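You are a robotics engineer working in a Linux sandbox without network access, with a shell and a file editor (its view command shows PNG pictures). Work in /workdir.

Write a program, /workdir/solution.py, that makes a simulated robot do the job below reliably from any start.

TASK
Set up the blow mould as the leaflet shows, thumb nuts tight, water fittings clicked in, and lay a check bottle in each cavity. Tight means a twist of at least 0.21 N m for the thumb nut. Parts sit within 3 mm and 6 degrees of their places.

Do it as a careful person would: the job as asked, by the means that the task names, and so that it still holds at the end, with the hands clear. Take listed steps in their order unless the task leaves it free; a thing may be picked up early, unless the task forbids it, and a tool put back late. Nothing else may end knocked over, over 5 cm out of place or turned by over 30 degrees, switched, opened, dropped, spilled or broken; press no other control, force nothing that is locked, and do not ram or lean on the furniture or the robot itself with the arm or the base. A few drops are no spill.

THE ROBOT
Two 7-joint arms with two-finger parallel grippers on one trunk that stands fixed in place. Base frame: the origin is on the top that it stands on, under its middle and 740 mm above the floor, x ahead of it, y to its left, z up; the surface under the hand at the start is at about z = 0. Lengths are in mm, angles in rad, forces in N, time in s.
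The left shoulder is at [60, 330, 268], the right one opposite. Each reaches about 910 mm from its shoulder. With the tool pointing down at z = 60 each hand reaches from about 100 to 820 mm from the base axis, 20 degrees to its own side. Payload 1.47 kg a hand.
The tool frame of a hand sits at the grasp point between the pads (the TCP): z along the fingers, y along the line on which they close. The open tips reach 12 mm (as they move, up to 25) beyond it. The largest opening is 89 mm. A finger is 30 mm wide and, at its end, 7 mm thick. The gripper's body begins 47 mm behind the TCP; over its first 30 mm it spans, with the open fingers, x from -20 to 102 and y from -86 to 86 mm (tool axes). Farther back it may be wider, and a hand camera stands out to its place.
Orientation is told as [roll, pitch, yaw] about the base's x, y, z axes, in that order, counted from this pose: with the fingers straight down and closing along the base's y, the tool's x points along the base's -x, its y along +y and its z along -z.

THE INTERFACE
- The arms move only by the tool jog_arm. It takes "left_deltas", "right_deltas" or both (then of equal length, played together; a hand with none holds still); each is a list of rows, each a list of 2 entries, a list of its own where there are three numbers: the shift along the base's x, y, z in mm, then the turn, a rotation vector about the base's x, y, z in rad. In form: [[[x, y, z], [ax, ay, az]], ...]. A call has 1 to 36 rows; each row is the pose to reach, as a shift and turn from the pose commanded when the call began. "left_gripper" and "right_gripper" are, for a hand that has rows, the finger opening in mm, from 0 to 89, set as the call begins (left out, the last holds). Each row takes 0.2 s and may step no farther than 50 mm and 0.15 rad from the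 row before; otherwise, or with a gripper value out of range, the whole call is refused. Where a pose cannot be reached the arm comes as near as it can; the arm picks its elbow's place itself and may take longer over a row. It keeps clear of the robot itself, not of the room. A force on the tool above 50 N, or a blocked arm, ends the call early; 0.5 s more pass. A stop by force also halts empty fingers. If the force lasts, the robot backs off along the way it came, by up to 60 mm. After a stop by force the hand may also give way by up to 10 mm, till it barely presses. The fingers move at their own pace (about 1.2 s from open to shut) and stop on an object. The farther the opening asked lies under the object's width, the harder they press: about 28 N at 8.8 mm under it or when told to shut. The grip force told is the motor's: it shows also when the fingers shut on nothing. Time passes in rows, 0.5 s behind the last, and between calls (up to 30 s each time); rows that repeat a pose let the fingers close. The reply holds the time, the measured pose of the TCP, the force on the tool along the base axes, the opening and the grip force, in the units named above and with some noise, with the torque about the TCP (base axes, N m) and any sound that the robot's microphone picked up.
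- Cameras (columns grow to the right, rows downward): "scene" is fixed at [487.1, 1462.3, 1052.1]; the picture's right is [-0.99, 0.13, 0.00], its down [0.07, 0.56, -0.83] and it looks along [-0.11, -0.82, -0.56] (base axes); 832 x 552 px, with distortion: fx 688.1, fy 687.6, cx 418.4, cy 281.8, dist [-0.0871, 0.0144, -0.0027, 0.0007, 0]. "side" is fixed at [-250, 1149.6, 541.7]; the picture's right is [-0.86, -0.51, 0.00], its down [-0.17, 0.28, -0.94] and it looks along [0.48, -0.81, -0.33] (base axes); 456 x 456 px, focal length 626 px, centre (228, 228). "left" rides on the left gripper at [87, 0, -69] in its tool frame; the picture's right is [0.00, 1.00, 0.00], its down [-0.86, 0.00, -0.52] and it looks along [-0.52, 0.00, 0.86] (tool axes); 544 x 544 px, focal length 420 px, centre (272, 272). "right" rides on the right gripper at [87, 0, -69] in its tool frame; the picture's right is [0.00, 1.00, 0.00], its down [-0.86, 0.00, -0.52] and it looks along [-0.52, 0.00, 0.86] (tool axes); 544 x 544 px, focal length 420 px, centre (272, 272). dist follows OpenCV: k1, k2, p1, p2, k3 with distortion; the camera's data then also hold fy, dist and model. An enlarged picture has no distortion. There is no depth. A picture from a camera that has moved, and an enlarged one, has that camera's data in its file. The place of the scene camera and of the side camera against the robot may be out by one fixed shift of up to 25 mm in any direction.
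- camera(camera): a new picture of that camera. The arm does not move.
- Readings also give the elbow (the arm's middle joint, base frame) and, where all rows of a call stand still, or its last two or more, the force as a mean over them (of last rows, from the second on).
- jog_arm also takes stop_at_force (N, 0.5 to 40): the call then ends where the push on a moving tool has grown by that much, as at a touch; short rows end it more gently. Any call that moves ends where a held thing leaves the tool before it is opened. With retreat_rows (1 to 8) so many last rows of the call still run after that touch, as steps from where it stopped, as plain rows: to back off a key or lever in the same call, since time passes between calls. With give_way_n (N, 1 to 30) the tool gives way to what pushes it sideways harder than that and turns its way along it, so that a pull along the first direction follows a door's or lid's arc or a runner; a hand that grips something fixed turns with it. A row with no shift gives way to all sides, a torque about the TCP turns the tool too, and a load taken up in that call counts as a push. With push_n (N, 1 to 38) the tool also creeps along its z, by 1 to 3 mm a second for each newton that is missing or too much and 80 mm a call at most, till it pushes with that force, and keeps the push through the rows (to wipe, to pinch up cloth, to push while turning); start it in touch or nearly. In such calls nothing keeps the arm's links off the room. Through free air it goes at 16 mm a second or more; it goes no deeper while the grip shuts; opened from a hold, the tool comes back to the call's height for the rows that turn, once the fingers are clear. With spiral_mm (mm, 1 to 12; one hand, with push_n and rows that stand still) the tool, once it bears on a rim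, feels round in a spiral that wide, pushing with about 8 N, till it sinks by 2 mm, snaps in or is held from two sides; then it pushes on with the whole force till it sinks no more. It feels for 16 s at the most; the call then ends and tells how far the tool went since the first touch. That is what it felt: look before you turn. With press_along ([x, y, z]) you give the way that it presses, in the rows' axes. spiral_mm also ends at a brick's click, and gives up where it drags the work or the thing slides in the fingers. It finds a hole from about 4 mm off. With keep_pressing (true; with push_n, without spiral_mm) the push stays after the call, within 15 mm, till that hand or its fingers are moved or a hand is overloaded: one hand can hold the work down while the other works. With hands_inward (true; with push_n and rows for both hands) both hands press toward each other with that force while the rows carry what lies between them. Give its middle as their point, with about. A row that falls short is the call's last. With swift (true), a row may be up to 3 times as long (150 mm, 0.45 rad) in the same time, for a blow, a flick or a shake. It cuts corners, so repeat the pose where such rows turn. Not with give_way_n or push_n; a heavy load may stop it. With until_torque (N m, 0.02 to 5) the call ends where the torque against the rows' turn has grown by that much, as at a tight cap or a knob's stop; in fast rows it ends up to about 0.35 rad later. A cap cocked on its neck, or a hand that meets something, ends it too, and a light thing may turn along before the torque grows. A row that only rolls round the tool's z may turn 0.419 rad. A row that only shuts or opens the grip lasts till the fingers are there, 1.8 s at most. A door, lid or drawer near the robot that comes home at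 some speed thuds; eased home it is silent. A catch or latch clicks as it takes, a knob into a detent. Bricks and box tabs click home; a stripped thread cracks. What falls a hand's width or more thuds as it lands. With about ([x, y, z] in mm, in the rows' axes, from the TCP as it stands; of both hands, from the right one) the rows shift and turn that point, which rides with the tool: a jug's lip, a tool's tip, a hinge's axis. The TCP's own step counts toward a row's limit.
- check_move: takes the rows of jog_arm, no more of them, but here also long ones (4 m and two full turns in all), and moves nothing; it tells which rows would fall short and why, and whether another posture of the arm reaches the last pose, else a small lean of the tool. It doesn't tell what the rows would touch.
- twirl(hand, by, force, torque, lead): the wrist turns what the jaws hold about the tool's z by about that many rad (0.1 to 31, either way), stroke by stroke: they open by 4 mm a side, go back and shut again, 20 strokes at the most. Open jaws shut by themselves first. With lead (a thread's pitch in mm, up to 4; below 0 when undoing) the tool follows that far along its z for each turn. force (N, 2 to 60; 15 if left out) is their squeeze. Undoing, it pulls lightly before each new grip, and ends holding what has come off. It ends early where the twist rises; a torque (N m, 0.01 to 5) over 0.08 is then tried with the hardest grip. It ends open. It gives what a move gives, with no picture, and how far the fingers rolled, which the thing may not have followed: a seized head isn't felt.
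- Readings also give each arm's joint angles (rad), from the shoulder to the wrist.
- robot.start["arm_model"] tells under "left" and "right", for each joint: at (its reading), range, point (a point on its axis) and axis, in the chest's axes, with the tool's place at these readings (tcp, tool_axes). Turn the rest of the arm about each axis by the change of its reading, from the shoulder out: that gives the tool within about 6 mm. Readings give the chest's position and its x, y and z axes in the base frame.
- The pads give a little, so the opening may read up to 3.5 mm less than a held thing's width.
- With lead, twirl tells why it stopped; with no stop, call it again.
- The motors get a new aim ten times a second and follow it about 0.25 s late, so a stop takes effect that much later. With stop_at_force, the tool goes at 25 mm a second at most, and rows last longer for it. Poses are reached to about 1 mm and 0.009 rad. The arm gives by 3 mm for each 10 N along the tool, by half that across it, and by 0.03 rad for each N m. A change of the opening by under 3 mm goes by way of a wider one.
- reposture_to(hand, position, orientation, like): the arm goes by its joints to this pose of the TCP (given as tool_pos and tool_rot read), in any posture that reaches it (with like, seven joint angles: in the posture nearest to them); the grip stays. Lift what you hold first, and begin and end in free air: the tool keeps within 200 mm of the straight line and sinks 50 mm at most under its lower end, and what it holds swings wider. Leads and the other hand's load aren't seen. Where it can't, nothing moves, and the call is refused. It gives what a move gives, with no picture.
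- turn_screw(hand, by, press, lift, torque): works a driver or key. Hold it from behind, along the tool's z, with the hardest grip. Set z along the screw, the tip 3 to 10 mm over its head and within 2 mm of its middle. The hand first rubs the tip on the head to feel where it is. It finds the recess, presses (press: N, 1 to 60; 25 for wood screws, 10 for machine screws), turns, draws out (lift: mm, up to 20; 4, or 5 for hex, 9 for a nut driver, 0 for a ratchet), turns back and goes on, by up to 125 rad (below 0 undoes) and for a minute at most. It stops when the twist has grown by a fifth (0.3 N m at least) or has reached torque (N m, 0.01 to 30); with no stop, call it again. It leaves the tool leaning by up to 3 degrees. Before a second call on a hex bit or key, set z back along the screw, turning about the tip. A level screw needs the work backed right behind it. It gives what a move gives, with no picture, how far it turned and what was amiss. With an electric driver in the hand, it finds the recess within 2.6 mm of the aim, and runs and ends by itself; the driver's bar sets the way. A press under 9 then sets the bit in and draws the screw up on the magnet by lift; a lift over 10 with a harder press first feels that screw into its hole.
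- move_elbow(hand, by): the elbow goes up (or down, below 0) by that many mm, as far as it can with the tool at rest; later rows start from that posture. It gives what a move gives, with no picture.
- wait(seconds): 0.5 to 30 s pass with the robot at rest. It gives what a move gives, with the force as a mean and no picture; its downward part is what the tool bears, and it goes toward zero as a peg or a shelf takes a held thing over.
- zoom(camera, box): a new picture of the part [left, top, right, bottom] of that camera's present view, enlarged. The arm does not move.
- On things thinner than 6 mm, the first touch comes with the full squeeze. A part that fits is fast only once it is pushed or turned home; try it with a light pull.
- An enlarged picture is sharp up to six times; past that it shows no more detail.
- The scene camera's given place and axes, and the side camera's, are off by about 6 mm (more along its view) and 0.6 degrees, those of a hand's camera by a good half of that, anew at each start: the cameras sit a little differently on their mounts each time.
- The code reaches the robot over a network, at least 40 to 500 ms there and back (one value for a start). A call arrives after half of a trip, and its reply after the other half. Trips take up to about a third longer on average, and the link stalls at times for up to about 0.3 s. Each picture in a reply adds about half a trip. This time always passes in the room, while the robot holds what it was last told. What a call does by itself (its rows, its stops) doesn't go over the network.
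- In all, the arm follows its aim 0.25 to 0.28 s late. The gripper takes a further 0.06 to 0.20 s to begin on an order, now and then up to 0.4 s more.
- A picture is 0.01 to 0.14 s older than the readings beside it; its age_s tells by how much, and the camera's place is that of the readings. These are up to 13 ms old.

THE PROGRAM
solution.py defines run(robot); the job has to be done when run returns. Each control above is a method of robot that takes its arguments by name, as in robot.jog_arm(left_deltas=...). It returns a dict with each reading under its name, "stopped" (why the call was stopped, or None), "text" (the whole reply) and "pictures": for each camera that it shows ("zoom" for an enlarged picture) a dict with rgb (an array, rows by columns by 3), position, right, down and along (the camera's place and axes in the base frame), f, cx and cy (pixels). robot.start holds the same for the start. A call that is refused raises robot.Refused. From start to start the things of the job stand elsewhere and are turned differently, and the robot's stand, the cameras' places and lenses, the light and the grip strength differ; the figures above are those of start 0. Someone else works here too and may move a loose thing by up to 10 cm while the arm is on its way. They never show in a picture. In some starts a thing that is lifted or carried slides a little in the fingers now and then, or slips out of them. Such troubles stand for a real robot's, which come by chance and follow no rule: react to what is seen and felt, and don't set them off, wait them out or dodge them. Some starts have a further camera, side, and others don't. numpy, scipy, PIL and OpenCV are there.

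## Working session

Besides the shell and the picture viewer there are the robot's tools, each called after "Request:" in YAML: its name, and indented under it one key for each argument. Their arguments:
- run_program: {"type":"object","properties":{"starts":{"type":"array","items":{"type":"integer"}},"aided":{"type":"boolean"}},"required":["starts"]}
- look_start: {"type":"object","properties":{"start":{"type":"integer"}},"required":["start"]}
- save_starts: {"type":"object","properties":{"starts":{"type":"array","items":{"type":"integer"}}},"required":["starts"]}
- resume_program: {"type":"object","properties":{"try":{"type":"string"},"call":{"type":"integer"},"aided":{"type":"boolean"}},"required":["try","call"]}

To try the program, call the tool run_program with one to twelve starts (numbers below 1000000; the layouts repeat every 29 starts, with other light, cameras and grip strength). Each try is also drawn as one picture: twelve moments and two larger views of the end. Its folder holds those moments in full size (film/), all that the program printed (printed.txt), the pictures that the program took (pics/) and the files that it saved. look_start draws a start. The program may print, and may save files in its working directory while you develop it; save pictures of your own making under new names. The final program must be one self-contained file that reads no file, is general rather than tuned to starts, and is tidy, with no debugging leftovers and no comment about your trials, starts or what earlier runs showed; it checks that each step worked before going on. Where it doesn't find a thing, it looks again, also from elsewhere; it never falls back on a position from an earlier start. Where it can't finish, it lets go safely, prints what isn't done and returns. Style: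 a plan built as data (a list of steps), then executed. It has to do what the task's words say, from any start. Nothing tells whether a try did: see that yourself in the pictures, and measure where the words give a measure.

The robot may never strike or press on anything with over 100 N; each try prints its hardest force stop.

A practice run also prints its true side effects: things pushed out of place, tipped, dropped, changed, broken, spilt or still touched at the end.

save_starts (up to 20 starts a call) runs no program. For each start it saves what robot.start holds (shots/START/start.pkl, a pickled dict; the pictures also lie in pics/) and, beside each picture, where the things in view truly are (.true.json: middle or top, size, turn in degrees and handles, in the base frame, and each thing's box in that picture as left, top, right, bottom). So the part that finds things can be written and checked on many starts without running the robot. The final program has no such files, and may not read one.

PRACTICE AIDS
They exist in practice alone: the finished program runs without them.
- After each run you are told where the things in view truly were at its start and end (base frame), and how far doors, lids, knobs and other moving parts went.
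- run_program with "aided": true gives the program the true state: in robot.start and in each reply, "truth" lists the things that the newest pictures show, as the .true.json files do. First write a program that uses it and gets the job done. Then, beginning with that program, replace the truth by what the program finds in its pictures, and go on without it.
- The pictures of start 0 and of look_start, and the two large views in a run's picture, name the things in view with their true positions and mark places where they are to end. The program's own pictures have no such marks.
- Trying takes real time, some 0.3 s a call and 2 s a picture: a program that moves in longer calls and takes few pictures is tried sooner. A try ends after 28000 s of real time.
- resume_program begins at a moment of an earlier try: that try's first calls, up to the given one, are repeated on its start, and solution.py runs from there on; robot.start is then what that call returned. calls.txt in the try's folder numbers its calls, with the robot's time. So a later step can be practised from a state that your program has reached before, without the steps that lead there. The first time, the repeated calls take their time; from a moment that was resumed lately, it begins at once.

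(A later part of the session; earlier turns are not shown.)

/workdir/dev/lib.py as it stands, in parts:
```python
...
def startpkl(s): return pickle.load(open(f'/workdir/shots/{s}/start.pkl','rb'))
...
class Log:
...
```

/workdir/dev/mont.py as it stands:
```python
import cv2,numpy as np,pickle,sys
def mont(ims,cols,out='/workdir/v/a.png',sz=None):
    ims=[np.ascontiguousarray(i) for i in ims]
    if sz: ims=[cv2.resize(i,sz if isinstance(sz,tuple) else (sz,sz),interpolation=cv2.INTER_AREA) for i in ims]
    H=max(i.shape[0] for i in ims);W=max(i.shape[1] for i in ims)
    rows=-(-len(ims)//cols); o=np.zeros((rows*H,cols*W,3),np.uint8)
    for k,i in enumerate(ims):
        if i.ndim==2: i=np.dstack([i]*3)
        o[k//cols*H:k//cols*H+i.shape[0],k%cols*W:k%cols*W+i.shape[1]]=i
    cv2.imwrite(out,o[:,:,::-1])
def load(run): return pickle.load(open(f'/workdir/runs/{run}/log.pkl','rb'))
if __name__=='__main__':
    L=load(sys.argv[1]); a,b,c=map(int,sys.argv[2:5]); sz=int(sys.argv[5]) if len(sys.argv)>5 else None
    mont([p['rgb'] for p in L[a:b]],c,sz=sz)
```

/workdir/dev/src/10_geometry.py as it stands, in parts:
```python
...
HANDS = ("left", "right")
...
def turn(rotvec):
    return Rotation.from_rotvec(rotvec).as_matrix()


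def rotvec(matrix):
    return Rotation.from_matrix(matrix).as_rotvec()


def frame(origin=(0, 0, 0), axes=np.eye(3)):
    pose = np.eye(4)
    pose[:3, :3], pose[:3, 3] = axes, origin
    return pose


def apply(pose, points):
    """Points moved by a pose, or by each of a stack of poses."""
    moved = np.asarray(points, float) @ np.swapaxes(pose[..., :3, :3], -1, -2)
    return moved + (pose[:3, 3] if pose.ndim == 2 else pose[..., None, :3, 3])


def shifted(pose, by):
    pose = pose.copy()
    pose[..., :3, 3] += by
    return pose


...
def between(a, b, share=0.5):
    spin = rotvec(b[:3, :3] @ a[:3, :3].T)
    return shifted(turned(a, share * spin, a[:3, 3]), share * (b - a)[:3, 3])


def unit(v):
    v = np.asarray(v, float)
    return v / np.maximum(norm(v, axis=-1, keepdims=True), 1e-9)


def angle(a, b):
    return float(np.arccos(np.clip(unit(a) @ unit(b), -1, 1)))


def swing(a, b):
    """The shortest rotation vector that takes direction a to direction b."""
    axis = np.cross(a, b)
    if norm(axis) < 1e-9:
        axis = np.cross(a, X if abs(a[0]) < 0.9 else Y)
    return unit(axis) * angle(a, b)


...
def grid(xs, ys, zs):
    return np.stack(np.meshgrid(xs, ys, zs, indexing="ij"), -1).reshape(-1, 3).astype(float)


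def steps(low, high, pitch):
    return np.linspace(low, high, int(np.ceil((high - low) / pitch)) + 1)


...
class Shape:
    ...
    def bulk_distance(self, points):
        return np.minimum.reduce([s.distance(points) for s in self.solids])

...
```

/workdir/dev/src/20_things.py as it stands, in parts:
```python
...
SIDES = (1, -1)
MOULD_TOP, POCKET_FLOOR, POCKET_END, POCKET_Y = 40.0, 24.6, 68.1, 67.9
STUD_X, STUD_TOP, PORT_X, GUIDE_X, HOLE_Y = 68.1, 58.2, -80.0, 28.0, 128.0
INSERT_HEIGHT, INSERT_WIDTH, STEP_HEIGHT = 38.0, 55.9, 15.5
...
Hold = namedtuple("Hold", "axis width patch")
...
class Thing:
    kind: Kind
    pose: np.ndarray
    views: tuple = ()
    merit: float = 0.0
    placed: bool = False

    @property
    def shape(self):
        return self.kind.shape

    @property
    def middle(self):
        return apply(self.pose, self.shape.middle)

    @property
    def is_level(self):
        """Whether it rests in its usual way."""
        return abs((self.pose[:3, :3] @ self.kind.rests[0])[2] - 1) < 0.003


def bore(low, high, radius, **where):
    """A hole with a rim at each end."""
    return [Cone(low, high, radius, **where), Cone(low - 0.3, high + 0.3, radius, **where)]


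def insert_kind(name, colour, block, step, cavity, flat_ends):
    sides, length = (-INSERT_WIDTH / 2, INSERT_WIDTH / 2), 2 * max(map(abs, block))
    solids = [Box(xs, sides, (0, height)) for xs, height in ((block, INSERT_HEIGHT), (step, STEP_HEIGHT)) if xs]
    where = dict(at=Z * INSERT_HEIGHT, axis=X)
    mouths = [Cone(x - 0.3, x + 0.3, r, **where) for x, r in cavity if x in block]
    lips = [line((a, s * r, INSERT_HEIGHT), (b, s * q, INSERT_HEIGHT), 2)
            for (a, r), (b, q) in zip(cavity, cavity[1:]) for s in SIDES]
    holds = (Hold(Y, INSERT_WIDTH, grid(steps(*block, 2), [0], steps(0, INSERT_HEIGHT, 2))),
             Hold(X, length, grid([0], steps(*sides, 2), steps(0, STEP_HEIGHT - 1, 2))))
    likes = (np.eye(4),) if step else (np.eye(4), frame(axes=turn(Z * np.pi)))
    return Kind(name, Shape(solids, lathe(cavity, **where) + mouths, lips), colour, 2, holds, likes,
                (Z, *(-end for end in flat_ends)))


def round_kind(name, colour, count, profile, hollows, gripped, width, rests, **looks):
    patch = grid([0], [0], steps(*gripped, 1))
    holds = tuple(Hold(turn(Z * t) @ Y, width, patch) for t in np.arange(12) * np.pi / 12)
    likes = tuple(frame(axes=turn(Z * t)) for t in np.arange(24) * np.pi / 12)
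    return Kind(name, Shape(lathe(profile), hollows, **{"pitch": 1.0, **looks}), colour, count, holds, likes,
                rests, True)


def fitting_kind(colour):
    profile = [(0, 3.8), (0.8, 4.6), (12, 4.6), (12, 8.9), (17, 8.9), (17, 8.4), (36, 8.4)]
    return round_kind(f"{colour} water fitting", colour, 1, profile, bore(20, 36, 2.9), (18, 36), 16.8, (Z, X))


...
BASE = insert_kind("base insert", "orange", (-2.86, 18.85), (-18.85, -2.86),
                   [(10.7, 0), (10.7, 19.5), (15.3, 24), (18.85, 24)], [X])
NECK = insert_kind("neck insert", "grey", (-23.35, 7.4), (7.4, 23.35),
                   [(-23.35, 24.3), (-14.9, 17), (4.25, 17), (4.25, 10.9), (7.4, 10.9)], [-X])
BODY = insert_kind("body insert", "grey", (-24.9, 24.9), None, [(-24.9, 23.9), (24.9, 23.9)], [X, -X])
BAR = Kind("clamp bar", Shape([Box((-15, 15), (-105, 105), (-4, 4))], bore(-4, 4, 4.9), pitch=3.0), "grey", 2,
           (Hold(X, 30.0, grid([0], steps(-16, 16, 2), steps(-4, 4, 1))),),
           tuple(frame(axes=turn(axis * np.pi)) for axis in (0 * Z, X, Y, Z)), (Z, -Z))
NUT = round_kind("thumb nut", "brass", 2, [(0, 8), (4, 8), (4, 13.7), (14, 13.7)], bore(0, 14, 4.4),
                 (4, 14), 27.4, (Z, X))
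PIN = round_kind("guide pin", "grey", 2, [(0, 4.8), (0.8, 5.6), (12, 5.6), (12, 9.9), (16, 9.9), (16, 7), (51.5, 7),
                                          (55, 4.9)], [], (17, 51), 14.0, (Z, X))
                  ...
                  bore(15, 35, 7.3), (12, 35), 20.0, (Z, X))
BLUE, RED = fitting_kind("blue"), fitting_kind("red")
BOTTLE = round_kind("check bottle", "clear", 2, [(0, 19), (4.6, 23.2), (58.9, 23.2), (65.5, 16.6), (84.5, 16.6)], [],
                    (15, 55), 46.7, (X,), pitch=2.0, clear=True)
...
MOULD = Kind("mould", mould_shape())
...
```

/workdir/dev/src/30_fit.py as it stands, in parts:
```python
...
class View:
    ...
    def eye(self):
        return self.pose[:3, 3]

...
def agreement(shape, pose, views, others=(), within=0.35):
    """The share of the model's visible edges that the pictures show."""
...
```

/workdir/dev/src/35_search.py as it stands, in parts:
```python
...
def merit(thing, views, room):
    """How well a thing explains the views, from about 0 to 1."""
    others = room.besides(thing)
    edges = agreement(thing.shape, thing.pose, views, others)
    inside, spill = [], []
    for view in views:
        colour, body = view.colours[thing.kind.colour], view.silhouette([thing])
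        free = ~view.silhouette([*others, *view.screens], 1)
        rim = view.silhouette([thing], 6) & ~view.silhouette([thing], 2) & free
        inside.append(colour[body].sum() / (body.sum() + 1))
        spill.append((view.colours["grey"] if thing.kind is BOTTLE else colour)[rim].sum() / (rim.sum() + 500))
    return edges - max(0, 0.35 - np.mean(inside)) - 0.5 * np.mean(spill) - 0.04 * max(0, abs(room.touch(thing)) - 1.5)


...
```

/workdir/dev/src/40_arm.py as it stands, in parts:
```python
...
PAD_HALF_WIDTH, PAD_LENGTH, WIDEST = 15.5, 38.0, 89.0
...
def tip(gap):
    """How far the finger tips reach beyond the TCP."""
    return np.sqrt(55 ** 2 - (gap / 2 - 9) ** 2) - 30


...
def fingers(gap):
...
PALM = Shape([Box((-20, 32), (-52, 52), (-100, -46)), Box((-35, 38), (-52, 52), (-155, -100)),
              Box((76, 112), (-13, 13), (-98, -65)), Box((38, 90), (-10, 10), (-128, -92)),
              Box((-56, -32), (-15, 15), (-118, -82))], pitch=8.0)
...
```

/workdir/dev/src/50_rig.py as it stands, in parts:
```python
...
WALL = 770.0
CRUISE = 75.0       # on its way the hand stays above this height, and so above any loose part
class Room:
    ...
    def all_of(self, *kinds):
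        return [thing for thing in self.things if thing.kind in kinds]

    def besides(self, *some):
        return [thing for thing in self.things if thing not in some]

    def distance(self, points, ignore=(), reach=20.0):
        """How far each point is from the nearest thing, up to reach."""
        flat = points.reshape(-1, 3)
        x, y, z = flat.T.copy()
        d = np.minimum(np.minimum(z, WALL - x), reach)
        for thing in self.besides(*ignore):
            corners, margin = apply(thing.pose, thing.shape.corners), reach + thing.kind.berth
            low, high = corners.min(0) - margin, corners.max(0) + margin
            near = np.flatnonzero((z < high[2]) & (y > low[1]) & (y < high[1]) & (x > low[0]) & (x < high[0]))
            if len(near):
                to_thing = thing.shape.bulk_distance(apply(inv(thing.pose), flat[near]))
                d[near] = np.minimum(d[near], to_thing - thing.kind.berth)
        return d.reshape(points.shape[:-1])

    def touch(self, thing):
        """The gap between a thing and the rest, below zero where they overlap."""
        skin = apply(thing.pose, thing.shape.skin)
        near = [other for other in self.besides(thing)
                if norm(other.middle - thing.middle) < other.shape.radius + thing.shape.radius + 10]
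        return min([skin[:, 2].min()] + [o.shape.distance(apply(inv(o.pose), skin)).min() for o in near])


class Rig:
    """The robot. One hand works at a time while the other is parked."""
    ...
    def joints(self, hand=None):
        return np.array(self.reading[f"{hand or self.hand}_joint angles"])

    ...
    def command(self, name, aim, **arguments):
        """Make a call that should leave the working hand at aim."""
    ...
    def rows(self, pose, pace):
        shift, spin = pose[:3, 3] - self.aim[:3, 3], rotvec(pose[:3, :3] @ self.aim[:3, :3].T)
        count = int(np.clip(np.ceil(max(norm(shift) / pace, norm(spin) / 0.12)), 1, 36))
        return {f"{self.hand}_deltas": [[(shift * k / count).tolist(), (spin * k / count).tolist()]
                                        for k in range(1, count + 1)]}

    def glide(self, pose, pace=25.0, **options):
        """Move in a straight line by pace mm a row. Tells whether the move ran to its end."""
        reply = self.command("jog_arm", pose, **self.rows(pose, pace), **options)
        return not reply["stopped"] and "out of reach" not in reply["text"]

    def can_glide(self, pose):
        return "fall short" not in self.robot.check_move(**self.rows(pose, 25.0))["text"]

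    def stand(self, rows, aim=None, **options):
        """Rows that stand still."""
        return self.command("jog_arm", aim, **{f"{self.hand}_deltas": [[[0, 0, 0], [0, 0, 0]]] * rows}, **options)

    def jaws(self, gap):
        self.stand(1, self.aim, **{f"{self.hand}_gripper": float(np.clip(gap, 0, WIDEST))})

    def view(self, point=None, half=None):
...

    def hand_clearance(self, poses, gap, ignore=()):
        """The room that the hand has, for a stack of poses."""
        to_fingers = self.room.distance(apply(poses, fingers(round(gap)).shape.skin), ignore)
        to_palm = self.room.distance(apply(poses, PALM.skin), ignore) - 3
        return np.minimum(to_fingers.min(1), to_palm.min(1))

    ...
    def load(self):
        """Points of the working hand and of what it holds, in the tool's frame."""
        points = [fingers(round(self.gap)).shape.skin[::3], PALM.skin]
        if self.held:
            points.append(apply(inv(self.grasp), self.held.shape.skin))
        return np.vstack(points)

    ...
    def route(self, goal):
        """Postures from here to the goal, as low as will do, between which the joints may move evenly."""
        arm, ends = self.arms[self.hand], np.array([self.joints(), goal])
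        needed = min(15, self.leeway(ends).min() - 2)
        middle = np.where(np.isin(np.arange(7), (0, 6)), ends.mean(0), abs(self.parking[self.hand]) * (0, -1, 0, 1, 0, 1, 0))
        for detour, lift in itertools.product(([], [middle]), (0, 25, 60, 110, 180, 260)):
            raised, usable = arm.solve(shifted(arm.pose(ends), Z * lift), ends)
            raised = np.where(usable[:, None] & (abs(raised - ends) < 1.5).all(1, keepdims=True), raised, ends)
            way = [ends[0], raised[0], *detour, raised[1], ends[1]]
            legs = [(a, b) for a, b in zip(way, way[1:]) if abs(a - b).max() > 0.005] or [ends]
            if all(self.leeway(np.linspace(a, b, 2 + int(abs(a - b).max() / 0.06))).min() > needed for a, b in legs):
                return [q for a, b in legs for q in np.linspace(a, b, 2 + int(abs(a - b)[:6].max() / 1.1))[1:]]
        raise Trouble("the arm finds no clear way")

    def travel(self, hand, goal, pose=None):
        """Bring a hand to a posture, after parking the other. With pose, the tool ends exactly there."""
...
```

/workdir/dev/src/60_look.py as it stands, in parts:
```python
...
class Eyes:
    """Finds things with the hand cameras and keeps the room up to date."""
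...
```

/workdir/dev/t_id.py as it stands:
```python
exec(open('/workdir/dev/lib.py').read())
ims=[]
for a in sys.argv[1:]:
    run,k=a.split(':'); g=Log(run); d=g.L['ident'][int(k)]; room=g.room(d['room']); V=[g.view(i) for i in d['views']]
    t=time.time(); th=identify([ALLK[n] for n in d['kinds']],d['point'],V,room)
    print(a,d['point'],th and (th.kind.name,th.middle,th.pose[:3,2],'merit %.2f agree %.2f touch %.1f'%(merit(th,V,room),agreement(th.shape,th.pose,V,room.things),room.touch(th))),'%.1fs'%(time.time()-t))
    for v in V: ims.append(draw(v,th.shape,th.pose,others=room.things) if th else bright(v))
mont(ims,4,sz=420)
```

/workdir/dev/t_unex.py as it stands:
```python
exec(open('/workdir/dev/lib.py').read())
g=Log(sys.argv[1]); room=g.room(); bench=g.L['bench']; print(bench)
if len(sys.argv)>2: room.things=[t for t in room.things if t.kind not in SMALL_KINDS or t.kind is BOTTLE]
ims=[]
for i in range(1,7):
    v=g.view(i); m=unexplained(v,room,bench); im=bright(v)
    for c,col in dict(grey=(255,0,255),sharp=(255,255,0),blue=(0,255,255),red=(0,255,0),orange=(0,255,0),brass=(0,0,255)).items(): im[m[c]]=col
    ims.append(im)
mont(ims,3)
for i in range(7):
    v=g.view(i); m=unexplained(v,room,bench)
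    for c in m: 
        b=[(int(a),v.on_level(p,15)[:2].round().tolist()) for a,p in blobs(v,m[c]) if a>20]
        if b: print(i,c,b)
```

```bash
cd /workdir && python3 - <<'E'
p='dev/src/20_things.py'; s=open(p).read()
s=s.replace("[(0, 3.8), (0.8, 4.6), (12, 4.6), (12, 8.9), (17, 8.9), (17, 8.4), (36, 8.4)]","[(0, 3.8), (0.9, 4.7), (11, 4.7), (11, 8.87), (16, 8.87), (16, 8.45), (35.9, 8.45)]").replace("bore(20, 36, 2.9), (18, 36), 16.8","bore(20, 35.9, 2.9), (17, 35), 17.0")
old=s[s.index("PIN = round_kind"):s.index("BLUE, RED")]
new='''PIN = round_kind("guide pin", "grey", 2, [(0, 4.8), (1, 5.8), (12.8, 5.8), (12.8, 9.9), (16.8, 9.9), (16.8, 6.95),
                                          (51.5, 6.95), (55.2, 4.7)], [], (18, 51), 14.0, (Z, X))
BUSH = round_kind("guide bush", "brass", 2, [(0, 4.8), (1.1, 5.85), (12.9, 5.85), (12.9, 9.9), (34.9, 9.9)],
                  bore(15, 34.9, 7.25), (13, 35), 20.0, (Z, X))
'''
s=s.replace(old,new); open(p,'w').write(s)
E
sed -n 1,200p runs/014_start0/printed.txt | cut -c1-200 | sed -n '1,75p'
```

```text
base down 17.7 [375.2, 313.6, 40.3] [-0.002, 0.0, -1.555] F [-0.9, 0.0, -0.5] T [0.03, 0.0, -0.02] gap 69.7 0.1 None []
base shut 21.0 [375.3, 314.5, 41.4] [0.0, 0.0, -1.546] F [0.9, 0.2, 1.1] T [0.03, 0.13, 0.0] gap 56.1 27.5 None []
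   22.3 [375.3, 314.5, 41.4] [0.0, 0.0, -1.546] F [0.3, 0.6, 0.6] T [-0.01, 0.1, -0.01] gap 56.1 27.2 None []
base lifted 25.5 [374.9, 314.0, 169.8] [0.005, 0.0, -1.553] F [-0.7, -0.2, -4.3] T [-0.01, 0.01, 0.0] gap 56.1 27.8 None []
base hover 33.6 [262.0, -16.8, 90.2] [0.005, 0.003, -0.002] F [0.1, -0.6, -4.6] T [-0.02, 0.0, 0.01] gap 56.1 27.9 None []
base in (want 65.3) 37.1 [262.9, -17.7, 65.4] [0.0, -0.002, 0.003] F [-0.2, -0.3, -1.8] T [-0.06, -0.04, 0.0] gap 56.1 28.1 stopped in row 10 (left hand): the force on the tool changed by as much as w
   38.4 [263.0, -18.0, 65.4] [0.0, -0.002, 0.003] F [0.1, -0.7, -3.5] T [-0.01, 0.01, 0.03] gap 56.1 27.9 None []
base open 40.1 [262.9, -17.9, 65.3] [0.0, -0.002, 0.003] F [0.0, 0.4, 0.0] T [-0.02, -0.01, -0.02] gap 65.7 0.0 None []
base down 50.4 [258.7, 438.2, 39.2] [0.002, -0.002, -3.088] F [0.2, 0.2, 0.2] T [0.01, 0.01, 0.01] gap 69.7 0.0 None []
base shut 53.7 [259.6, 437.8, 41.5] [-0.007, 0.0, -3.088] F [-0.8, -0.1, 0.7] T [-0.06, 0.02, 0.02] gap 56.3 28.3 None []
   54.9 [259.6, 437.8, 41.5] [-0.007, 0.0, -3.089] F [0.4, 0.3, 0.4] T [0.09, 0.0, 0.01] gap 56.3 27.3 None []
base lifted 58.1 [258.7, 438.1, 169.8] [0.004, 0.002, -3.088] F [0.3, -0.1, -4.1] T [-0.04, -0.02, 0.01] gap 56.3 27.7 None []
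base hover 64.2 [262.6, 118.1, 90.4] [-0.002, -0.002, 0.0] F [-0.2, 0.4, -3.6] T [-0.01, -0.03, 0.02] gap 56.3 28.0 None []
base in (want 65.3) 67.6 [262.2, 117.6, 65.7] [-0.002, -0.002, 0.0] F [0.4, 1.2, -2.9] T [-0.03, 0.01, -0.05] gap 56.3 28.3 stopped in row 10 (left hand): the force on the tool changed by as much as w
   68.9 [262.2, 117.6, 65.8] [-0.003, -0.002, 0.0] F [-0.2, 0.3, -3.1] T [-0.04, -0.01, -0.04] gap 56.3 27.5 None []
base open 70.3 [262.3, 117.6, 65.8] [-0.003, -0.002, 0.0] F [-0.7, 1.3, -0.1] T [0.0, -0.01, -0.01] gap 65.7 0.1 None []
neck down 83.1 [240.1, 293.3, 40.4] [0.0, 0.002, -2.636] F [0.0, -0.1, -0.1] T [-0.01, 0.01, 0.01] gap 69.5 0.1 None []
neck shut 86.8 [241.1, 293.3, 40.6] [0.0, 0.002, -2.629] F [1.4, 0.5, -0.1] T [0.07, 0.0, -0.03] gap 55.9 28.0 None []
   88.1 [241.2, 293.4, 40.6] [0.0, 0.002, -2.629] F [0.6, -0.6, 0.9] T [0.01, 0.04, -0.03] gap 55.9 27.4 None []
neck lifted 91.2 [240.0, 291.6, 170.0] [0.002, -0.007, -2.639] F [0.6, -0.4, -4.4] T [0.01, -0.02, 0.02] gap 55.9 27.7 None []
neck hover 99.4 [343.8, -16.5, 90.3] [-0.002, 0.0, 0.0] F [-0.3, 0.6, -5.4] T [0.01, 0.02, 0.0] gap 55.9 27.8 None []
neck in (want 65.3) 101.4 [343.5, -17.1, 86.0] [0.0, 0.0, 0.0] F [0.5, -0.1, -3.6] T [0.03, -0.02, 0.0] gap 55.9 27.7 stopped in row 4 (left hand): the force on the tool changed by as much as was aske
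   102.7 [343.4, -17.4, 86.1] [-0.002, 0.0, 0.0] F [-0.9, -0.2, -3.9] T [0.02, 0.01, 0.0] gap 55.9 27.8 None []
neck open 104.1 [343.7, -17.0, 86.1] [0.002, 0.0, 0.002] F [0.6, 0.2, -0.4] T [0.02, 0.01, -0.02] gap 65.8 0.1 None []
neck down 116.5 [472.8, 445.1, 41.1] [0.005, 0.005, -1.618] F [-0.6, 0.3, 0.2] T [0.03, -0.05, 0.0] gap 70.2 0.1 None []
neck shut 119.8 [475.2, 445.3, 40.2] [-0.002, -0.005, -1.625] F [0.9, -0.4, -0.2] T [0.02, -0.07, 0.01] gap 56.0 28.0 None []
   121.0 [475.2, 445.3, 40.2] [-0.002, -0.005, -1.625] F [0.4, -1.2, -0.3] T [0.06, -0.15, 0.0] gap 56.0 27.8 None []
neck lifted 124.1 [473.9, 445.5, 169.8] [-0.003, 0.002, -1.625] F [0.3, -1.0, -5.1] T [0.04, -0.03, -0.02] gap 56.0 27.9 None []
neck hover 132.5 [343.8, 118.9, 89.8] [-0.009, -0.003, 0.007] F [0.1, -0.5, 0.0] T [0.02, -0.02, 0.02] gap 0.0 22.8 None []
neck in (want 65.3) 135.7 [342.4, 117.7, 62.6] [0.005, -0.002, -0.005] F [-0.7, 0.2, 0.3] T [-0.01, 0.0, 0.03] gap 0.0 22.4 None []
   137.0 [342.6, 118.1, 62.7] [0.005, -0.002, -0.005] F [-0.7, -0.2, 0.4] T [-0.01, 0.02, -0.01] gap 0.0 23.3 None []
neck open 138.9 [342.6, 118.1, 62.7] [0.005, -0.002, -0.005] F [-0.1, 0.7, -0.3] T [0.0, 0.0, 0.03] gap 65.4 0.1 None []
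body down 148.1 [122.0, 65.0, 41.5] [0.0, 0.004, 0.14] F [0.3, -0.7, 0.1] T [-0.04, 0.0, 0.01] gap 69.1 0.0 None []
body shut 151.5 [122.1, 64.2, 40.4] [-0.002, -0.005, 0.14] F [-0.5, 0.4, -0.6] T [-0.01, -0.04, 0.04] gap 55.9 27.4 None []
   152.8 [122.1, 64.2, 40.4] [-0.002, -0.005, 0.14] F [0.1, 0.0, 0.7] T [0.0, 0.01, -0.05] gap 55.9 27.8 None []
body lifted 156.0 [121.8, 65.1, 169.9] [0.0, 0.0, 0.138] F [1.4, -0.4, -1.3] T [-0.02, 0.02, 0.0] gap 55.9 27.3 None []
body hover 161.4 [302.3, -18.4, 92.1] [-0.007, 0.002, 0.002] F [3.9, -1.2, 9.6] T [-0.03, 0.18, -0.01] gap 55.9 27.7 None []
body in (want 65.3) 163.3 [301.6, -18.3, 87.9] [-0.007, 0.002, 0.0] F [0.5, -0.3, -1.0] T [0.01, -0.01, 0.0] gap 55.9 28.3 stopped in row 3 (left hand): the force on the tool changed by as much as was
   164.6 [301.8, -18.4, 88.4] [-0.007, 0.002, 0.0] F [-0.4, 0.3, -1.2] T [0.0, 0.01, -0.01] gap 55.9 27.7 None []
body open 166.8 [303.1, -18.6, 88.3] [-0.007, 0.002, 0.0] F [0.2, -0.5, -0.9] T [-0.03, 0.01, -0.01] gap 65.7 0.1 None []
body down 176.1 [128.6, 199.1, 88.4] [0.002, 0.0, 0.419] F [-0.1, -0.4, -0.1] T [-0.02, 0.02, 0.0] gap 69.9 0.2 None []
body shut 179.0 [128.6, 198.0, 85.6] [0.009, -0.003, 0.419] F [-0.3, -0.6, 0.4] T [-0.04, 0.01, 0.03] gap 0.1 21.4 None []
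   180.3 [128.6, 198.0, 85.6] [0.009, -0.003, 0.419] F [0.0, -0.9, 0.6] T [0.02, 0.02, 0.02] gap 0.1 22.1 None []
body lifted 183.2 [126.9, 199.5, 170.0] [0.0, 0.005, 0.421] F [0.3, -0.2, -0.3] T [-0.01, 0.0, -0.04] gap 0.1 22.0 None []
body hover 189.1 [300.9, 117.3, 89.9] [-0.005, -0.007, 0.004] F [0.4, 0.2, 0.0] T [0.04, 0.01, 0.02] gap 0.1 22.2 None []
body in (want 65.3) 192.4 [300.4, 118.7, 62.6] [-0.003, 0.0, -0.002] F [-0.4, -0.4, 0.3] T [0.0, -0.01, 0.0] gap 0.1 22.6 None []
   193.7 [300.4, 118.7, 62.3] [-0.003, 0.001, -0.005] F [-0.4, -0.1, 0.1] T [-0.03, -0.02, 0.0] gap 0.1 21.5 None []
body open 195.7 [300.4, 118.7, 62.3] [-0.003, 0.001, -0.005] F [-0.7, -0.2, 0.0] T [-0.01, -0.01, 0.0] gap 65.6 0.0 None []
bar down 205.9 [448.9, 101.7, 38.5] [-0.003, 0.0, 1.621] F [0.9, 0.3, 0.7] T [0.02, -0.02, 0.01] gap 43.3 0.0 None []
bar shut 208.8 [449.5, 101.6, 37.9] [-0.003, -0.002, 1.612] F [0.5, -0.9, 0.9] T [0.01, -0.01, -0.02] gap 29.9 28.6 None []
   210.1 [449.5, 101.6, 37.9] [-0.003, -0.002, 1.612] F [0.6, -0.5, -0.4] T [0.0, 0.01, 0.01] gap 29.9 27.7 None []
bar lifted 213.2 [449.7, 102.0, 169.7] [0.003, -0.002, 1.62] F [0.1, -0.4, -4.2] T [0.01, 0.0, -0.01] gap 29.9 27.7 None []
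bar hover 217.7 [237.8, 49.7, 91.7] [0.002, 0.005, 1.567] F [0.5, -0.8, -3.4] T [0.02, 0.0, -0.01] gap 29.9 27.8 None []
bar in (want 66.3) 219.8 [238.2, 50.3, 87.1] [-0.003, 0.005, 1.576] F [-0.8, -0.1, -3.3] T [0.06, -0.02, 0.02] gap 29.9 28.0 stopped in row 4 (left hand): the force on the tool changed by as much as w
   221.1 [238.1, 50.3, 86.9] [-0.004, 0.007, 1.576] F [0.0, 0.1, -4.6] T [-0.02, 0.02, 0.02] gap 29.9 28.0 None []
bar open 222.4 [238.2, 50.1, 87.1] [-0.004, 0.007, 1.576] F [-0.2, 0.9, -0.1] T [0.02, 0.02, -0.01] gap 39.7 0.2 None []
bar down 232.8 [512.8, 105.0, 38.1] [0.0, 0.0, 1.62] F [0.0, -0.5, -0.3] T [0.04, 0.0, 0.0] gap 43.7 0.1 None []
bar shut 235.6 [513.8, 104.7, 38.3] [0.0, 0.0, 1.62] F [-0.9, -0.4, 0.8] T [0.0, 0.03, 0.01] gap 30.2 27.7 None []
   236.9 [513.8, 104.8, 38.3] [0.0, 0.0, 1.62] F [-0.3, 0.2, 0.0] T [-0.02, 0.02, 0.01] gap 30.2 28.3 None []
bar lifted 239.9 [512.8, 105.1, 170.1] [0.0, 0.0, 1.62] F [0.5, -0.8, -4.1] T [0.02, 0.0, 0.01] gap 30.2 28.4 None []
bar hover 244.3 [373.2, 50.3, 90.9] [-0.002, 0.0, 1.569] F [-0.2, -0.3, -4.0] T [0.01, -0.02, 0.0] gap 30.2 27.6 None []
bar in (want 66.3) 247.7 [373.6, 50.1, 66.5] [0.004, 0.0, 1.575] F [0.4, 0.7, -4.0] T [-0.01, -0.03, 0.0] gap 30.2 28.2 stopped in row 10 (left hand): the force on the tool changed by as much as was a
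   249.0 [373.6, 50.1, 66.4] [0.004, 0.0, 1.575] F [0.7, -0.2, -3.8] T [-0.05, 0.01, 0.01] gap 30.2 27.8 None []
bar open 250.4 [373.7, 50.1, 66.5] [0.004, 0.0, 1.575] F [-0.2, -0.5, -0.1] T [0.03, -0.01, 0.02] gap 39.7 0.1 None []
nut down 267.0 [133.8, -205.8, 94.4] [-0.005, -0.002, -1.571] F [0.2, 0.3, 0.9] T [-0.02, 0.0, 0.01] gap 41.3 0.0 None []
nut shut 269.9 [134.4, -205.8, 91.3] [-0.005, -0.01, -1.572] F [0.1, 0.3, 0.3] T [0.02, 0.0, 0.0] gap 0.1 22.1 None []
   271.2 [134.4, -205.8, 91.3] [-0.005, -0.01, -1.572] F [0.7, 0.1, 0.0] T [0.04, -0.01, -0.01] gap 0.1 22.1 None []
nut lifted 273.8 [132.5, -208.5, 170.9] [-0.002, 0.003, -1.571] F [0.1, 0.6, -0.5] T [0.0, -0.01, -0.01] gap 0.1 22.3 None []
nut hover 279.7 [236.8, 51.0, 102.7] [0.0, 0.002, -1.571] F [0.4, 0.1, -1.0] T [0.0, -0.03, -0.01] gap 0.1 22.3 None []
nut in (want 77.8) 282.8 [237.2, 50.1, 82.3] [0.0, 0.002, -1.571] F [0.1, 0.9, 0.2] T [-0.01, -0.01, -0.01] gap 0.1 21.9 stopped in row 10 (right hand): the force on the tool changed by as much as was
   284.1 [237.2, 50.0, 82.3] [0.0, 0.002, -1.571] F [0.4, 0.2, -0.1] T [-0.03, 0.0, 0.0] gap 0.1 22.2 None []
twirl 286.4 [237.2, 50.1, 82.3] [0.0, 0.002, -1.571] F [0.0, -0.5, 0.9] T [-0.01, 0.03, 0.01] gap 0.1 22.0 the jaws are shut, and hold nothing ['fingers rolled: 0.0', 'strokes: 0', 'stopped: the jaws 
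twirl 289.1 [237.2, 50.1, 82.3] [0.0, 0.002, -1.571] F [0.2, -0.5, 0.0] T [0.03, -0.02, 0.02] gap 0.1 21.7 the jaws are shut, and hold nothing ['fingers rolled: 0.0', 'strokes: 0', 'stopped: the jaws 
twirl 291.8 [237.2, 50.1, 82.3] [0.0, 0.002, -1.571] F [-0.2, -0.2, 0.8] T [0.0, 0.02, 0.02] gap 0.1 22.9 the jaws are shut, and hold nothing ['fingers rolled: 0.0', 'strokes: 0', 'stopped: the jaws a
nut open 293.8 [237.2, 50.0, 82.3] [0.0, 0.002, -1.571] F [0.3, -0.6, -0.2] T [0.02, 0.01, -0.01] gap 37.0 0.0 None []
```

```bash
cd /workdir && python3 - <<'E'
p='dev/src/20_things.py'; s=open(p).read()
old=s[s.index("    holds = (Hold(Y, INSERT_WIDTH"):s.index("    likes = (np.eye(4),) if step")]
new='''    across = grid(steps(*block, 2), [0], steps(0, INSERT_HEIGHT, 2))
    along = grid([0], steps(*sides, 2), steps(0, STEP_HEIGHT - 1, 2))
    holds = tuple(hold for s in SIDES for hold in (Hold(s * Y, INSERT_WIDTH, across), Hold(s * X, length, along)))
'''
s=s.replace(old,new)
s=s.replace('''    patch = grid([0], [0], steps(*gripped, 1))
    holds = tuple(Hold(turn(Z * t) @ Y, width, patch) for t in np.arange(12) * np.pi / 12)
''','''    holds = (Hold(Y, width, grid([0], [0], steps(*gripped, 1))),)
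''')
s=s.replace("    placed: bool = False\n","    placed: bool = False\n    rechecked: bool = False     # it was doubted once, and then found in the same place\n")
open(p,'w').write(s)

p='dev/src/50_rig.py'; s=open(p).read()
old=s[s.index("    def distance(self, points, ignore"):s.index("    def touch(")]
new='''    def distance(self, points, ignore=(), reach=20.0, bench=True):
        """How far each point is from the nearest thing, up to reach."""
        flat = points.reshape(-1, 3)
        x, y, z = columns = flat.T.copy()
        d = np.minimum(np.minimum(z if bench else reach, WALL - x), reach)
        least, most = columns.min(1, initial=np.inf), columns.max(1, initial=-np.inf)
        for thing in self.besides(*ignore):
            corners, margin = apply(thing.pose, thing.shape.corners), reach + thing.kind.berth
            low, high = corners.min(0) - margin, corners.max(0) + margin
            if (least < high).all() and (most > low).all():
                near = np.flatnonzero((z < high[2]) & (y > low[1]) & (y < high[1]) & (x > low[0]) & (x < high[0]))
                to_thing = thing.shape.bulk_distance(apply(inv(thing.pose), flat[near]))
                d[near] = np.minimum(d[near], to_thing - thing.kind.berth)
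        return d.reshape(points.shape[:-1])

'''
s=s.replace(old,new)
old=s[s.index("    def glide("):s.index("    def can_glide(")]
new='''    def glide(self, pose, pace=25.0, **options):
        """Move in a straight line by pace mm a row. Tells whether the move ran to its end."""
        start, way = self.aim, (pose - self.aim)[:3, 3]
        reply = self.command("jog_arm", pose, **self.rows(pose, pace), **options)
        if "on the row's line" in reply["text"]:
            self.aims[self.hand] = between(start, pose, (self.tool() - start)[:3, 3] @ way / (way @ way + 1e-9))
        return not reply["stopped"] and "out of reach" not in reply["text"]

    def rise(self, way=Z):
        """Draw the hand, with what it holds, up to where it can travel."""
        lowest = apply(self.aim, self.load())[:, 2].min()
        if lowest < CRUISE - 1:
            self.glide(shifted(self.aim, way * (CRUISE - lowest) / way[2]), 12)

'''
s=s.replace(old,new)
s=s.replace('''        to_fingers = self.room.distance(apply(poses, fingers(round(gap)).shape.skin), ignore)
        to_palm = self.room.distance(apply(poses, PALM.skin), ignore) - 3''','''        to_fingers = self.room.distance(apply(poses, fingers(round(gap)).shape.skin), ignore, reach)
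        to_palm = self.room.distance(apply(poses, PALM.skin), ignore, reach + 3) - 3''')
s=s.replace("def hand_clearance(self, poses, gap, ignore=()):","def hand_clearance(self, poses, gap, ignore=(), reach=20.0):")
s=s.replace('''        middle = np.where(np.isin(np.arange(7), (0, 6)), ends.mean(0), abs(self.parking[self.hand]) * (0, -1, 0, 1, 0, 1, 0))
''','''        middle = self.parking[self.hand].copy()
        middle[[0, 6]] = ends.mean(0)[[0, 6]]
''')
open(p,'w').write(s)

p='dev/src/35_search.py'; s=open(p).read()
s=s.replace('''    others = room.besides(thing)
    edges = agreement(''','''    others = room.besides(thing)
    if any(other.kind is thing.kind and norm(other.middle - thing.middle) < 9 for other in others):
        return 0.0
    edges = agreement(''')
open(p,'w').write(s)
E
cat > dev/src/70_grasp.py <<'E'
# ---------------------------------------------------------------- planning how to move a thing

DEPTHS = (4, 5.5, 7, 9, 11, 14, 17, 20, 24, 29)     # how far the finger tips reach onto a thing
OFFSETS = (0, 5, -5, 9, -9, 12, -12)                # how far the pads stand aside
STEEPEST = 1.62

Grip = namedtuple("Grip", "cost pose width")                # the tool's pose in the thing's frame
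Stop = namedtuple("Stop", "cost place opening posture")     # the thing's pose at one end of a move
Move = namedtuple("Move", "cost hand grip start end")


@functools.cache
def grips(kind):
    """Every way to hold a kind. The cost grows as the hold gets shorter, shallower or more lopsided."""
    found = []
    for hold, pitch in itertools.product(kind.holds, np.arange(24) * np.pi / 12):
        z = turn(hold.axis * pitch) @ -Z
        axes = np.column_stack([np.cross(hold.axis, z), hold.axis, z])
        patch, middle = hold.patch @ axes, kind.shape.middle @ axes
        for depth, offset in itertools.product(DEPTHS, OFFSETS):
            front = patch[:, 2].min() + depth
            reached = patch[(patch[:, 2] < front - 0.5) & (patch[:, 2] > front - PAD_LENGTH)]
            origin = np.array([reached[:, 0].mean() + offset, 0, front - tip(hold.width)])
            touched = reached[abs(reached[:, 0] - origin[0]) < PAD_HALF_WIDTH - 2]
            if len(touched) > 5:
                centre = touched.mean(0)
                cost = 3 / norm(touched.std(0)) + 3 / (front - centre[2]) + 0.02 * norm(centre - middle)
                found.append(Grip(cost + 0.04 * abs(offset), frame(axes @ origin, axes), hold.width))
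    return found


def fits_in_hand(kind, grip):
    skin = apply(inv(grip.pose), kind.shape.skin)
    return fingers(round(grip.width)).shape.bulk_distance(skin).min() > -0.7 and PALM.bulk_distance(skin).min() > 4


def is_axial(grip):
    return grip.pose[2, 2] < -0.999 and norm(grip.pose[:2, 3]) < 0.1


def way_out(tools):
    """The most upward direction in the plane of the pads."""
    return unit(Z - tools[..., 2, 1:2] * tools[..., :3, 1])


def hover_over(tools, places, kind):
    """The tool poses, on the way out, at which the hand and what it holds are high enough to travel."""
    hand = np.vstack([fingers(20).shape.corners, PALM.corners])
    lowest = np.minimum(apply(tools, hand)[..., 2].min(-1), apply(places, kind.shape.corners)[..., 2].min(-1))
    way = way_out(tools)
    return shifted(tools, way * (np.maximum(CRUISE - lowest, 25) / way[..., 2])[..., None])


def tilt_cost(tools):
    tilt = np.arccos(np.clip(-tools[..., 2, 2], -1, 1))
    return np.where((tilt < STEEPEST) & (abs(tools[..., 2, 1]) < 0.8), 0.8 * tilt + abs(tools[..., 2, 1]), np.inf)


def squared(thing):
    """A thing's pose, with a round one turned about its axis so that its y axis is level."""
    if not thing.kind.is_round:
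        return thing.pose
    z = thing.pose[:3, 2]
    y = unit(np.cross(z, X) if abs(z[2]) > 0.997 else np.cross(Z, z))
    return frame(thing.pose[:3, 3], np.column_stack([np.cross(y, z), y, z]))


class Planner:
    """Chooses the hand, the grip and the postures with which a thing goes from one place to another."""

    def __init__(self, rig, eyes):
        self.rig, self.room, self.eyes = rig, rig.room, eyes
        self.failed = []        # the hands and tool poses that did not work

    def elbow_room(self, thing, grip, places, spares):
        """For each place: a cost for how tight it is for the hand, and the best opening of the jaws."""
        tools = places @ grip.pose
        costs, openings = tilt_cost(tools), np.zeros(len(tools))
        left = np.flatnonzero(np.isfinite(costs) & (apply(tools, PALM.corners)[..., 2].min(1) > 4))
        shut = self.rig.hand_clearance(tools[left], grip.width, [thing], 7) if len(left) else np.zeros(0)
        left, shut, room = left[shut > 0.8], shut[shut > 0.8], np.zeros(len(tools))
        for spare in spares if len(left) else ():
            way = np.array([shifted(tools[left], way_out(tools[left]) * d) for d in (0, 14, 35, 70)])
            clear = self.rig.hand_clearance(way.reshape(-1, 4, 4), grip.width + 2 * spare, [thing], 7)
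            clear = np.minimum(clear.reshape(len(way), -1).min(0), np.minimum(shut, spare))
            better = clear > room[left]
            room[left[better]], openings[left[better]] = clear[better], grip.width + 2 * spare
        return np.where(room > 0.8, costs + np.maximum(0, 6 - room) ** 2 / 16, np.inf), openings

    def best_stop(self, hand, thing, grip, places, costs, openings):
        usable = np.flatnonzero(np.isfinite(costs))
        tools = places[usable] @ grip.pose
        postures, strain = self.rig.postures(hand, hover_over(tools, places[usable], thing.kind), tools)
        total = costs[usable] + strain + 0.08 * abs(postures - self.rig.joints(hand)).max(1)
        for other_hand, tool in self.failed:
            alike = norm(rotvec(tools[:, :3, :3] @ tool[:3, :3].T), axis=1) < 0.35
            total += 1.5 * (other_hand == hand) * (alike & (norm(tools[:, :3, 3] - tool[:3, 3], axis=1) < 20))
        i = total.argmin()
        return Stop(total[i], places[usable[i]], openings[usable[i]], postures[i])

    def roomy_grips(self, thing, starts, ends, axial):
        """The grips, good ones first, for which the hand has room at both ends of a move."""
        choice = [grip for grip in grips(thing.kind) if is_axial(grip) or not axial]
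        poses = np.array([grip.pose for grip in choice])[:, None]
        bounds = [grip.cost for grip in choice] + tilt_cost(starts @ poses).min(1) + tilt_cost(ends @ poses).min(1)
        for grip in (choice[i] for i in bounds.argsort() if np.isfinite(bounds[i])):
            at_start = self.elbow_room(thing, grip, starts, (7, 4.5, 3))
            if np.isfinite(at_start[0].min()) and fits_in_hand(thing.kind, grip):
                at_end = self.elbow_room(thing, grip, ends, (5, 3))
                if np.isfinite(at_end[0].min()):
                    yield grip.cost + at_start[0].min() + at_end[0].min(), grip, at_start, at_end

    def direct(self, thing, ends, axial=False):
        """The best move that takes a thing to one of some poses, if there is one."""
        starts, moves = squared(thing) @ np.array(thing.kind.likes), []
        options = self.roomy_grips(thing, starts, ends, axial)
        for round_ in range(8):
            batch = sorted(itertools.islice(options, 24), key=lambda option: option[0])
            for cost, grip, at_start, at_end in batch:
                if moves and cost > min(moves)[0] - 0.5:
                    break
                for hand in HANDS:
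                    start = self.best_stop(hand, thing, grip, starts, *at_start)
                    end = np.isfinite(start.cost) and self.best_stop(hand, thing, grip, ends, *at_end)
                    if end and np.isfinite(end.cost):
                        total = grip.cost + start.cost + end.cost + 0.3 * (hand != self.rig.hand)
                        moves.append(Move(total + 1e-9 * len(moves), hand, grip, start, end))
            if not batch or (moves and min(moves).cost < 5 + round_):
                break
        return min(moves, default=None)

    def free_spots(self, thing):
        """A few spots on the bench that have much room around them and suit both arms."""
        low, high = self.eyes.bench
        spots = grid(steps(140, 520, 20), steps(low[1] + 120, high[1] - 120, 20), [10])
        room = self.room.distance(spots, [thing], thing.shape.radius + 90, bench=False) - thing.shape.radius
        reaches = np.array([norm(spots - arm.base, axis=1) for arm in self.rig.arms.values()])
        merits = room - 0.15 * abs(reaches.min(0) - 390) - 0.1 * np.maximum(0, reaches.max(0) - 680)
        merits -= 0.04 * norm(spots - thing.middle, axis=1) + 1000 * (room < 12)
        for _ in range(3):
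            best = spots[merits.argmax()]
            merits[norm(spots - best, axis=1) < 150] = -np.inf
            yield best * (1, 1, 0)

    def resting_places(self, thing):
        """For each way to rest that is no worse than the present one, and each free spot: the poses there."""
        kind = thing.kind
        tilt = angle(thing.pose[:3, :3] @ kind.rests[0], Z)
        for up in (up for up in kind.rests if up is kind.rests[0] or angle(up, kind.rests[0]) < tilt + 0.4):
            rolls = kind.likes[::12] if kind.is_round and not up[2] else kind.likes[:1]
            poses = np.array([frame(axes=turn(Z * yaw) @ turn(swing(up, Z))) @ roll
                              for yaw in circle(12) for roll in rolls])
            centred = -apply(poses, kind.shape.middle[None])[:, 0] * (1, 1, 0)
            poses = shifted(poses, centred - np.outer(apply(poses, kind.shape.corners)[..., 2].min(1), Z))
            for spot in self.free_spots(thing):
                yield shifted(poses, spot)

    def moves(self, thing, ends, axial, regrasps=2):
        """The moves that take a thing to one of some poses, by way of the bench where one will not do."""
        move = self.direct(thing, ends, axial)
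        if move or not regrasps:
            return [move] if move else []
        pose = thing.pose
        for places in self.resting_places(thing):
            move = self.direct(thing, places)
            if move:
                thing.pose = move.end.place
                rest = self.moves(thing, ends, axial, regrasps - 1)
                thing.pose = pose
                if rest:
                    return [move, *rest]
        return []
E
cat > dev/src/90_plan.py <<'E'
# ---------------------------------------------------------------- the plan

# place: the part's pose in the mould's frame. entry: how far above it the part meets its seat's rim.
Step = namedtuple("Step", "name kind place entry action")
BLUE_SIDE, RED_SIDE = SIDES
BOTTLE_LIE = turn(Y * np.pi / 2)
INSERT_TOP = POCKET_FLOOR + INSERT_HEIGHT


def insert_step(kind, x, side, action):
    return Step(f"{kind.name} on the {side_name(side)} side", kind, frame((x, side * POCKET_Y, POCKET_FLOOR)),
                INSERT_HEIGHT if kind is BODY else MOULD_TOP - POCKET_FLOOR, action)


def stud_step(kind, end, height, entry, action):
    return Step(f"{kind.name} on the {'far' if end > 0 else 'near'} stud", kind, frame((end * STUD_X, 0, height)),
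                entry, action)


def hole_step(kind, x, side, spigot, action):
    return Step(f"{kind.name} on the {side_name(side)} side", kind, frame((x, side * HOLE_Y, MOULD_TOP - spigot)),
                spigot, action)


def side_name(side):
    return "blue" if side == BLUE_SIDE else "red"


PLAN = [
    *(insert_step(BASE, -49.25, side, "push_to_end") for side in SIDES),
    *(insert_step(NECK, 44.75, side, "push_to_end") for side in SIDES),
    *(insert_step(BODY, -4.5, side, "set_in") for side in SIDES),
    *(stud_step(BAR, end, MOULD_TOP + 4.1, 22.5, "lay_on_stud") for end in SIDES),
    *(stud_step(NUT, end, MOULD_TOP + 8.1, 10.1, "screw_down") for end in SIDES),
    hole_step(BLUE, PORT_X, BLUE_SIDE, 11, "click_in"),
    hole_step(RED, PORT_X, RED_SIDE, 11, "click_in"),
    *(hole_step(BUSH, -side * GUIDE_X, side, 12.9, "set_in") for side in SIDES),
    *(hole_step(PIN, side * GUIDE_X, side, 12.8, "set_in") for side in SIDES),
    *(Step(f"check bottle on the {side_name(side)} side", BOTTLE,
           frame((-37.3, side * POCKET_Y, INSERT_TOP), BOTTLE_LIE), 23, "lay_in_cavity") for side in SIDES),
]
E
cat > dev/t_plan.py <<'E'
exec(open('/workdir/dev/lib.py').read())
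class Rob:
    def __init__(s,l): s.start=startpkl(l)
def show(m,th):
    a,b=m.start.place@m.grip.pose,m.end.place@m.grip.pose
    return '%s c%.1f(%.1f %.1f %.1f) tilt %.0f->%.0f open %.0f tcp %s end %s'%(m.hand[0],m.cost,m.grip.cost,m.start.cost,m.end.cost,np.degrees(np.arccos(-a[2,2]*.99999)),np.degrees(np.arccos(-b[2,2]*.99999)),m.start.opening-m.grip.width,(m.grip.pose[:3,3]+tip(m.grip.width)*m.grip.pose[:3,2]).round(0),m.end.place[:3,3].round(0))
quiet=sys.argv[1]=='q'
for run in sys.argv[1+quiet:]:
    g=Log(run); l=int(glob.glob('/workdir/runs/%s*'%run)[0].split('start')[1])%29
    rig=Rig(Rob(l)); rig.arms=g.arms; rig.room=g.room(g.L.get('surveyed')); eyes=Eyes(rig); eyes.bench=g.L['bench'] if 'bench' in g.L else np.array([[-50,-600],[650,700.]]); P=Planner(rig,eyes); room=rig.room
    mould=room.all_of(MOULD)[0]; print('==',run); T=time.time()
    for st in PLAN:
        c=[t for t in room.all_of(st.kind) if not t.placed]
        if not c: continue
        goal=mould.pose@st.place; th=min(c,key=lambda t:norm(t.middle-goal[:3,3])); t=time.time()
        ends=shifted(goal,Z*5*(st.kind is BOTTLE))@np.array(st.kind.likes)
        ms=P.moves(th,ends,st.kind is NUT)
        if not quiet or len(ms)!=1 or ms[0].cost>5 or time.time()-t>5: print('%-12s'%st.kind.name[:12],th.middle.round(0),'%.0f'%np.degrees(angle(th.pose[:3,:3]@th.kind.rests[0],Z)),'%.1fs'%(time.time()-t),' || '.join(show(m,th) for m in ms) or 'NONE',flush=True)
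        th.pose=goal; th.placed=True
        if ms: rig.hand=ms[-1].hand
    print('   %.0fs'%(time.time()-T))
E
python3 dev/t_plan.py 019
```

```text
== 019
base insert  [375. 320.  20.] 0 1.0s l c1.4(1.0 0.1 0.3) tilt 0->0 open 14 tcp [ 8.  0. 21.] end [256. 119.  25.]
base insert  [264. 439.  19.] 0 1.9s l c2.2(1.2 0.9 0.1) tilt 0->0 open 14 tcp [ 3.  0. 21.] end [255. -17.  25.]
neck insert  [235. 290.  19.] 0 3.3s l c3.1(1.0 0.9 1.2) tilt 15->15 open 14 tcp [-7.  0. 22.] end [350. 118.  25.]
neck insert  [473. 440.  19.] 0 0.6s l c1.3(0.9 0.3 0.1) tilt 0->0 open 14 tcp [-8.  0. 21.] end [349. -18.  25.]
body insert  [122.  65.  19.] 0 0.9s l c1.5(0.9 0.5 0.1) tilt 0->0 open 14 tcp [ 0.  0. 21.] end [300. 119.  25.]
body insert  [126. 200.  19.] 0 3.2s r c2.2(1.0 0.4 0.5) tilt 15->15 open 14 tcp [ 2.  0. 23.] end [300. -17.  25.]
clamp bar    [449. 100.  16.] 0 1.6s r c2.1(1.6 0.1 0.4) tilt 0->0 open 14 tcp [0. 0. 0.] end [373.  50.  44.]
clamp bar    [514. 103.  16.] 0 1.3s r c2.2(1.6 0.1 0.4) tilt 0->0 open 14 tcp [0. 0. 0.] end [237.  51.  44.]
thumb nut    [ 292. -128.    8.] 21 4.3s l c5.7(2.3 2.2 0.9) tilt 11->15 open 6 tcp [-1.  0.  7.] end [460. 299.   0.] || l c2.4(1.8 0.1 0.1) tilt 0->0 open 14 tcp [0. 0. 5.] end [373.  50.  48.]
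thumb nut    [ 133. -207.    7.] 0 2.8s l c4.4(2.3 2.0 0.1) tilt 0->0 open 14 tcp [-12.   0.   5.] end [460. 299.   0.] || l c2.1(1.8 0.1 0.1) tilt 0->0 open 14 tcp [0. 0. 5.] end [237.  51.  48.]
blue water f [467. -72.  18.] 0 1.9s r c1.9(1.0 0.1 0.6) tilt 0->0 open 14 tcp [ 0.  0. 15.] end [225. 179.  29.]
red water fi [ 113. -149.   18.] 0 1.5s l c1.7(1.1 0.1 0.2) tilt 0->0 open 14 tcp [ 0.  0. 18.] end [224. -77.  29.]
guide bush   [ 395. -115.   17.] 0 1.8s r c2.0(1.3 0.2 0.1) tilt 0->0 open 14 tcp [ 5.  0. 18.] end [277. 179.  27.]
guide bush   [ 467. -363.   17.] 0 1.7s r c1.4(1.1 0.1 0.1) tilt 0->0 open 14 tcp [ 0.  0. 18.] end [332. -78.  27.]
guide pin    [ 267. -114.   36.] 35 1.0s r c2.7(1.1 1.4 0.1) tilt 35->0 open 14 tcp [-9.  0. 22.] end [333. 178.  27.]
guide pin    [132. -71.  29.] 0 0.7s r c1.2(0.7 0.3 0.1) tilt 1->0 open 14 tcp [ 0.  0. 22.] end [276. -77.  27.]
check bottle [ 382. -219.   42.] 0 6.7s r c3.1(1.3 0.3 1.6) tilt 0->0 open 14 tcp [ 4.  0. 35.] end [268. 119.  68.]
check bottle [ 383. -300.   42.] 0 5.7s r c3.3(1.3 0.2 1.8) tilt 0->0 open 14 tcp [-4.  0. 35.] end [267. -17.  68.]
   42s
```

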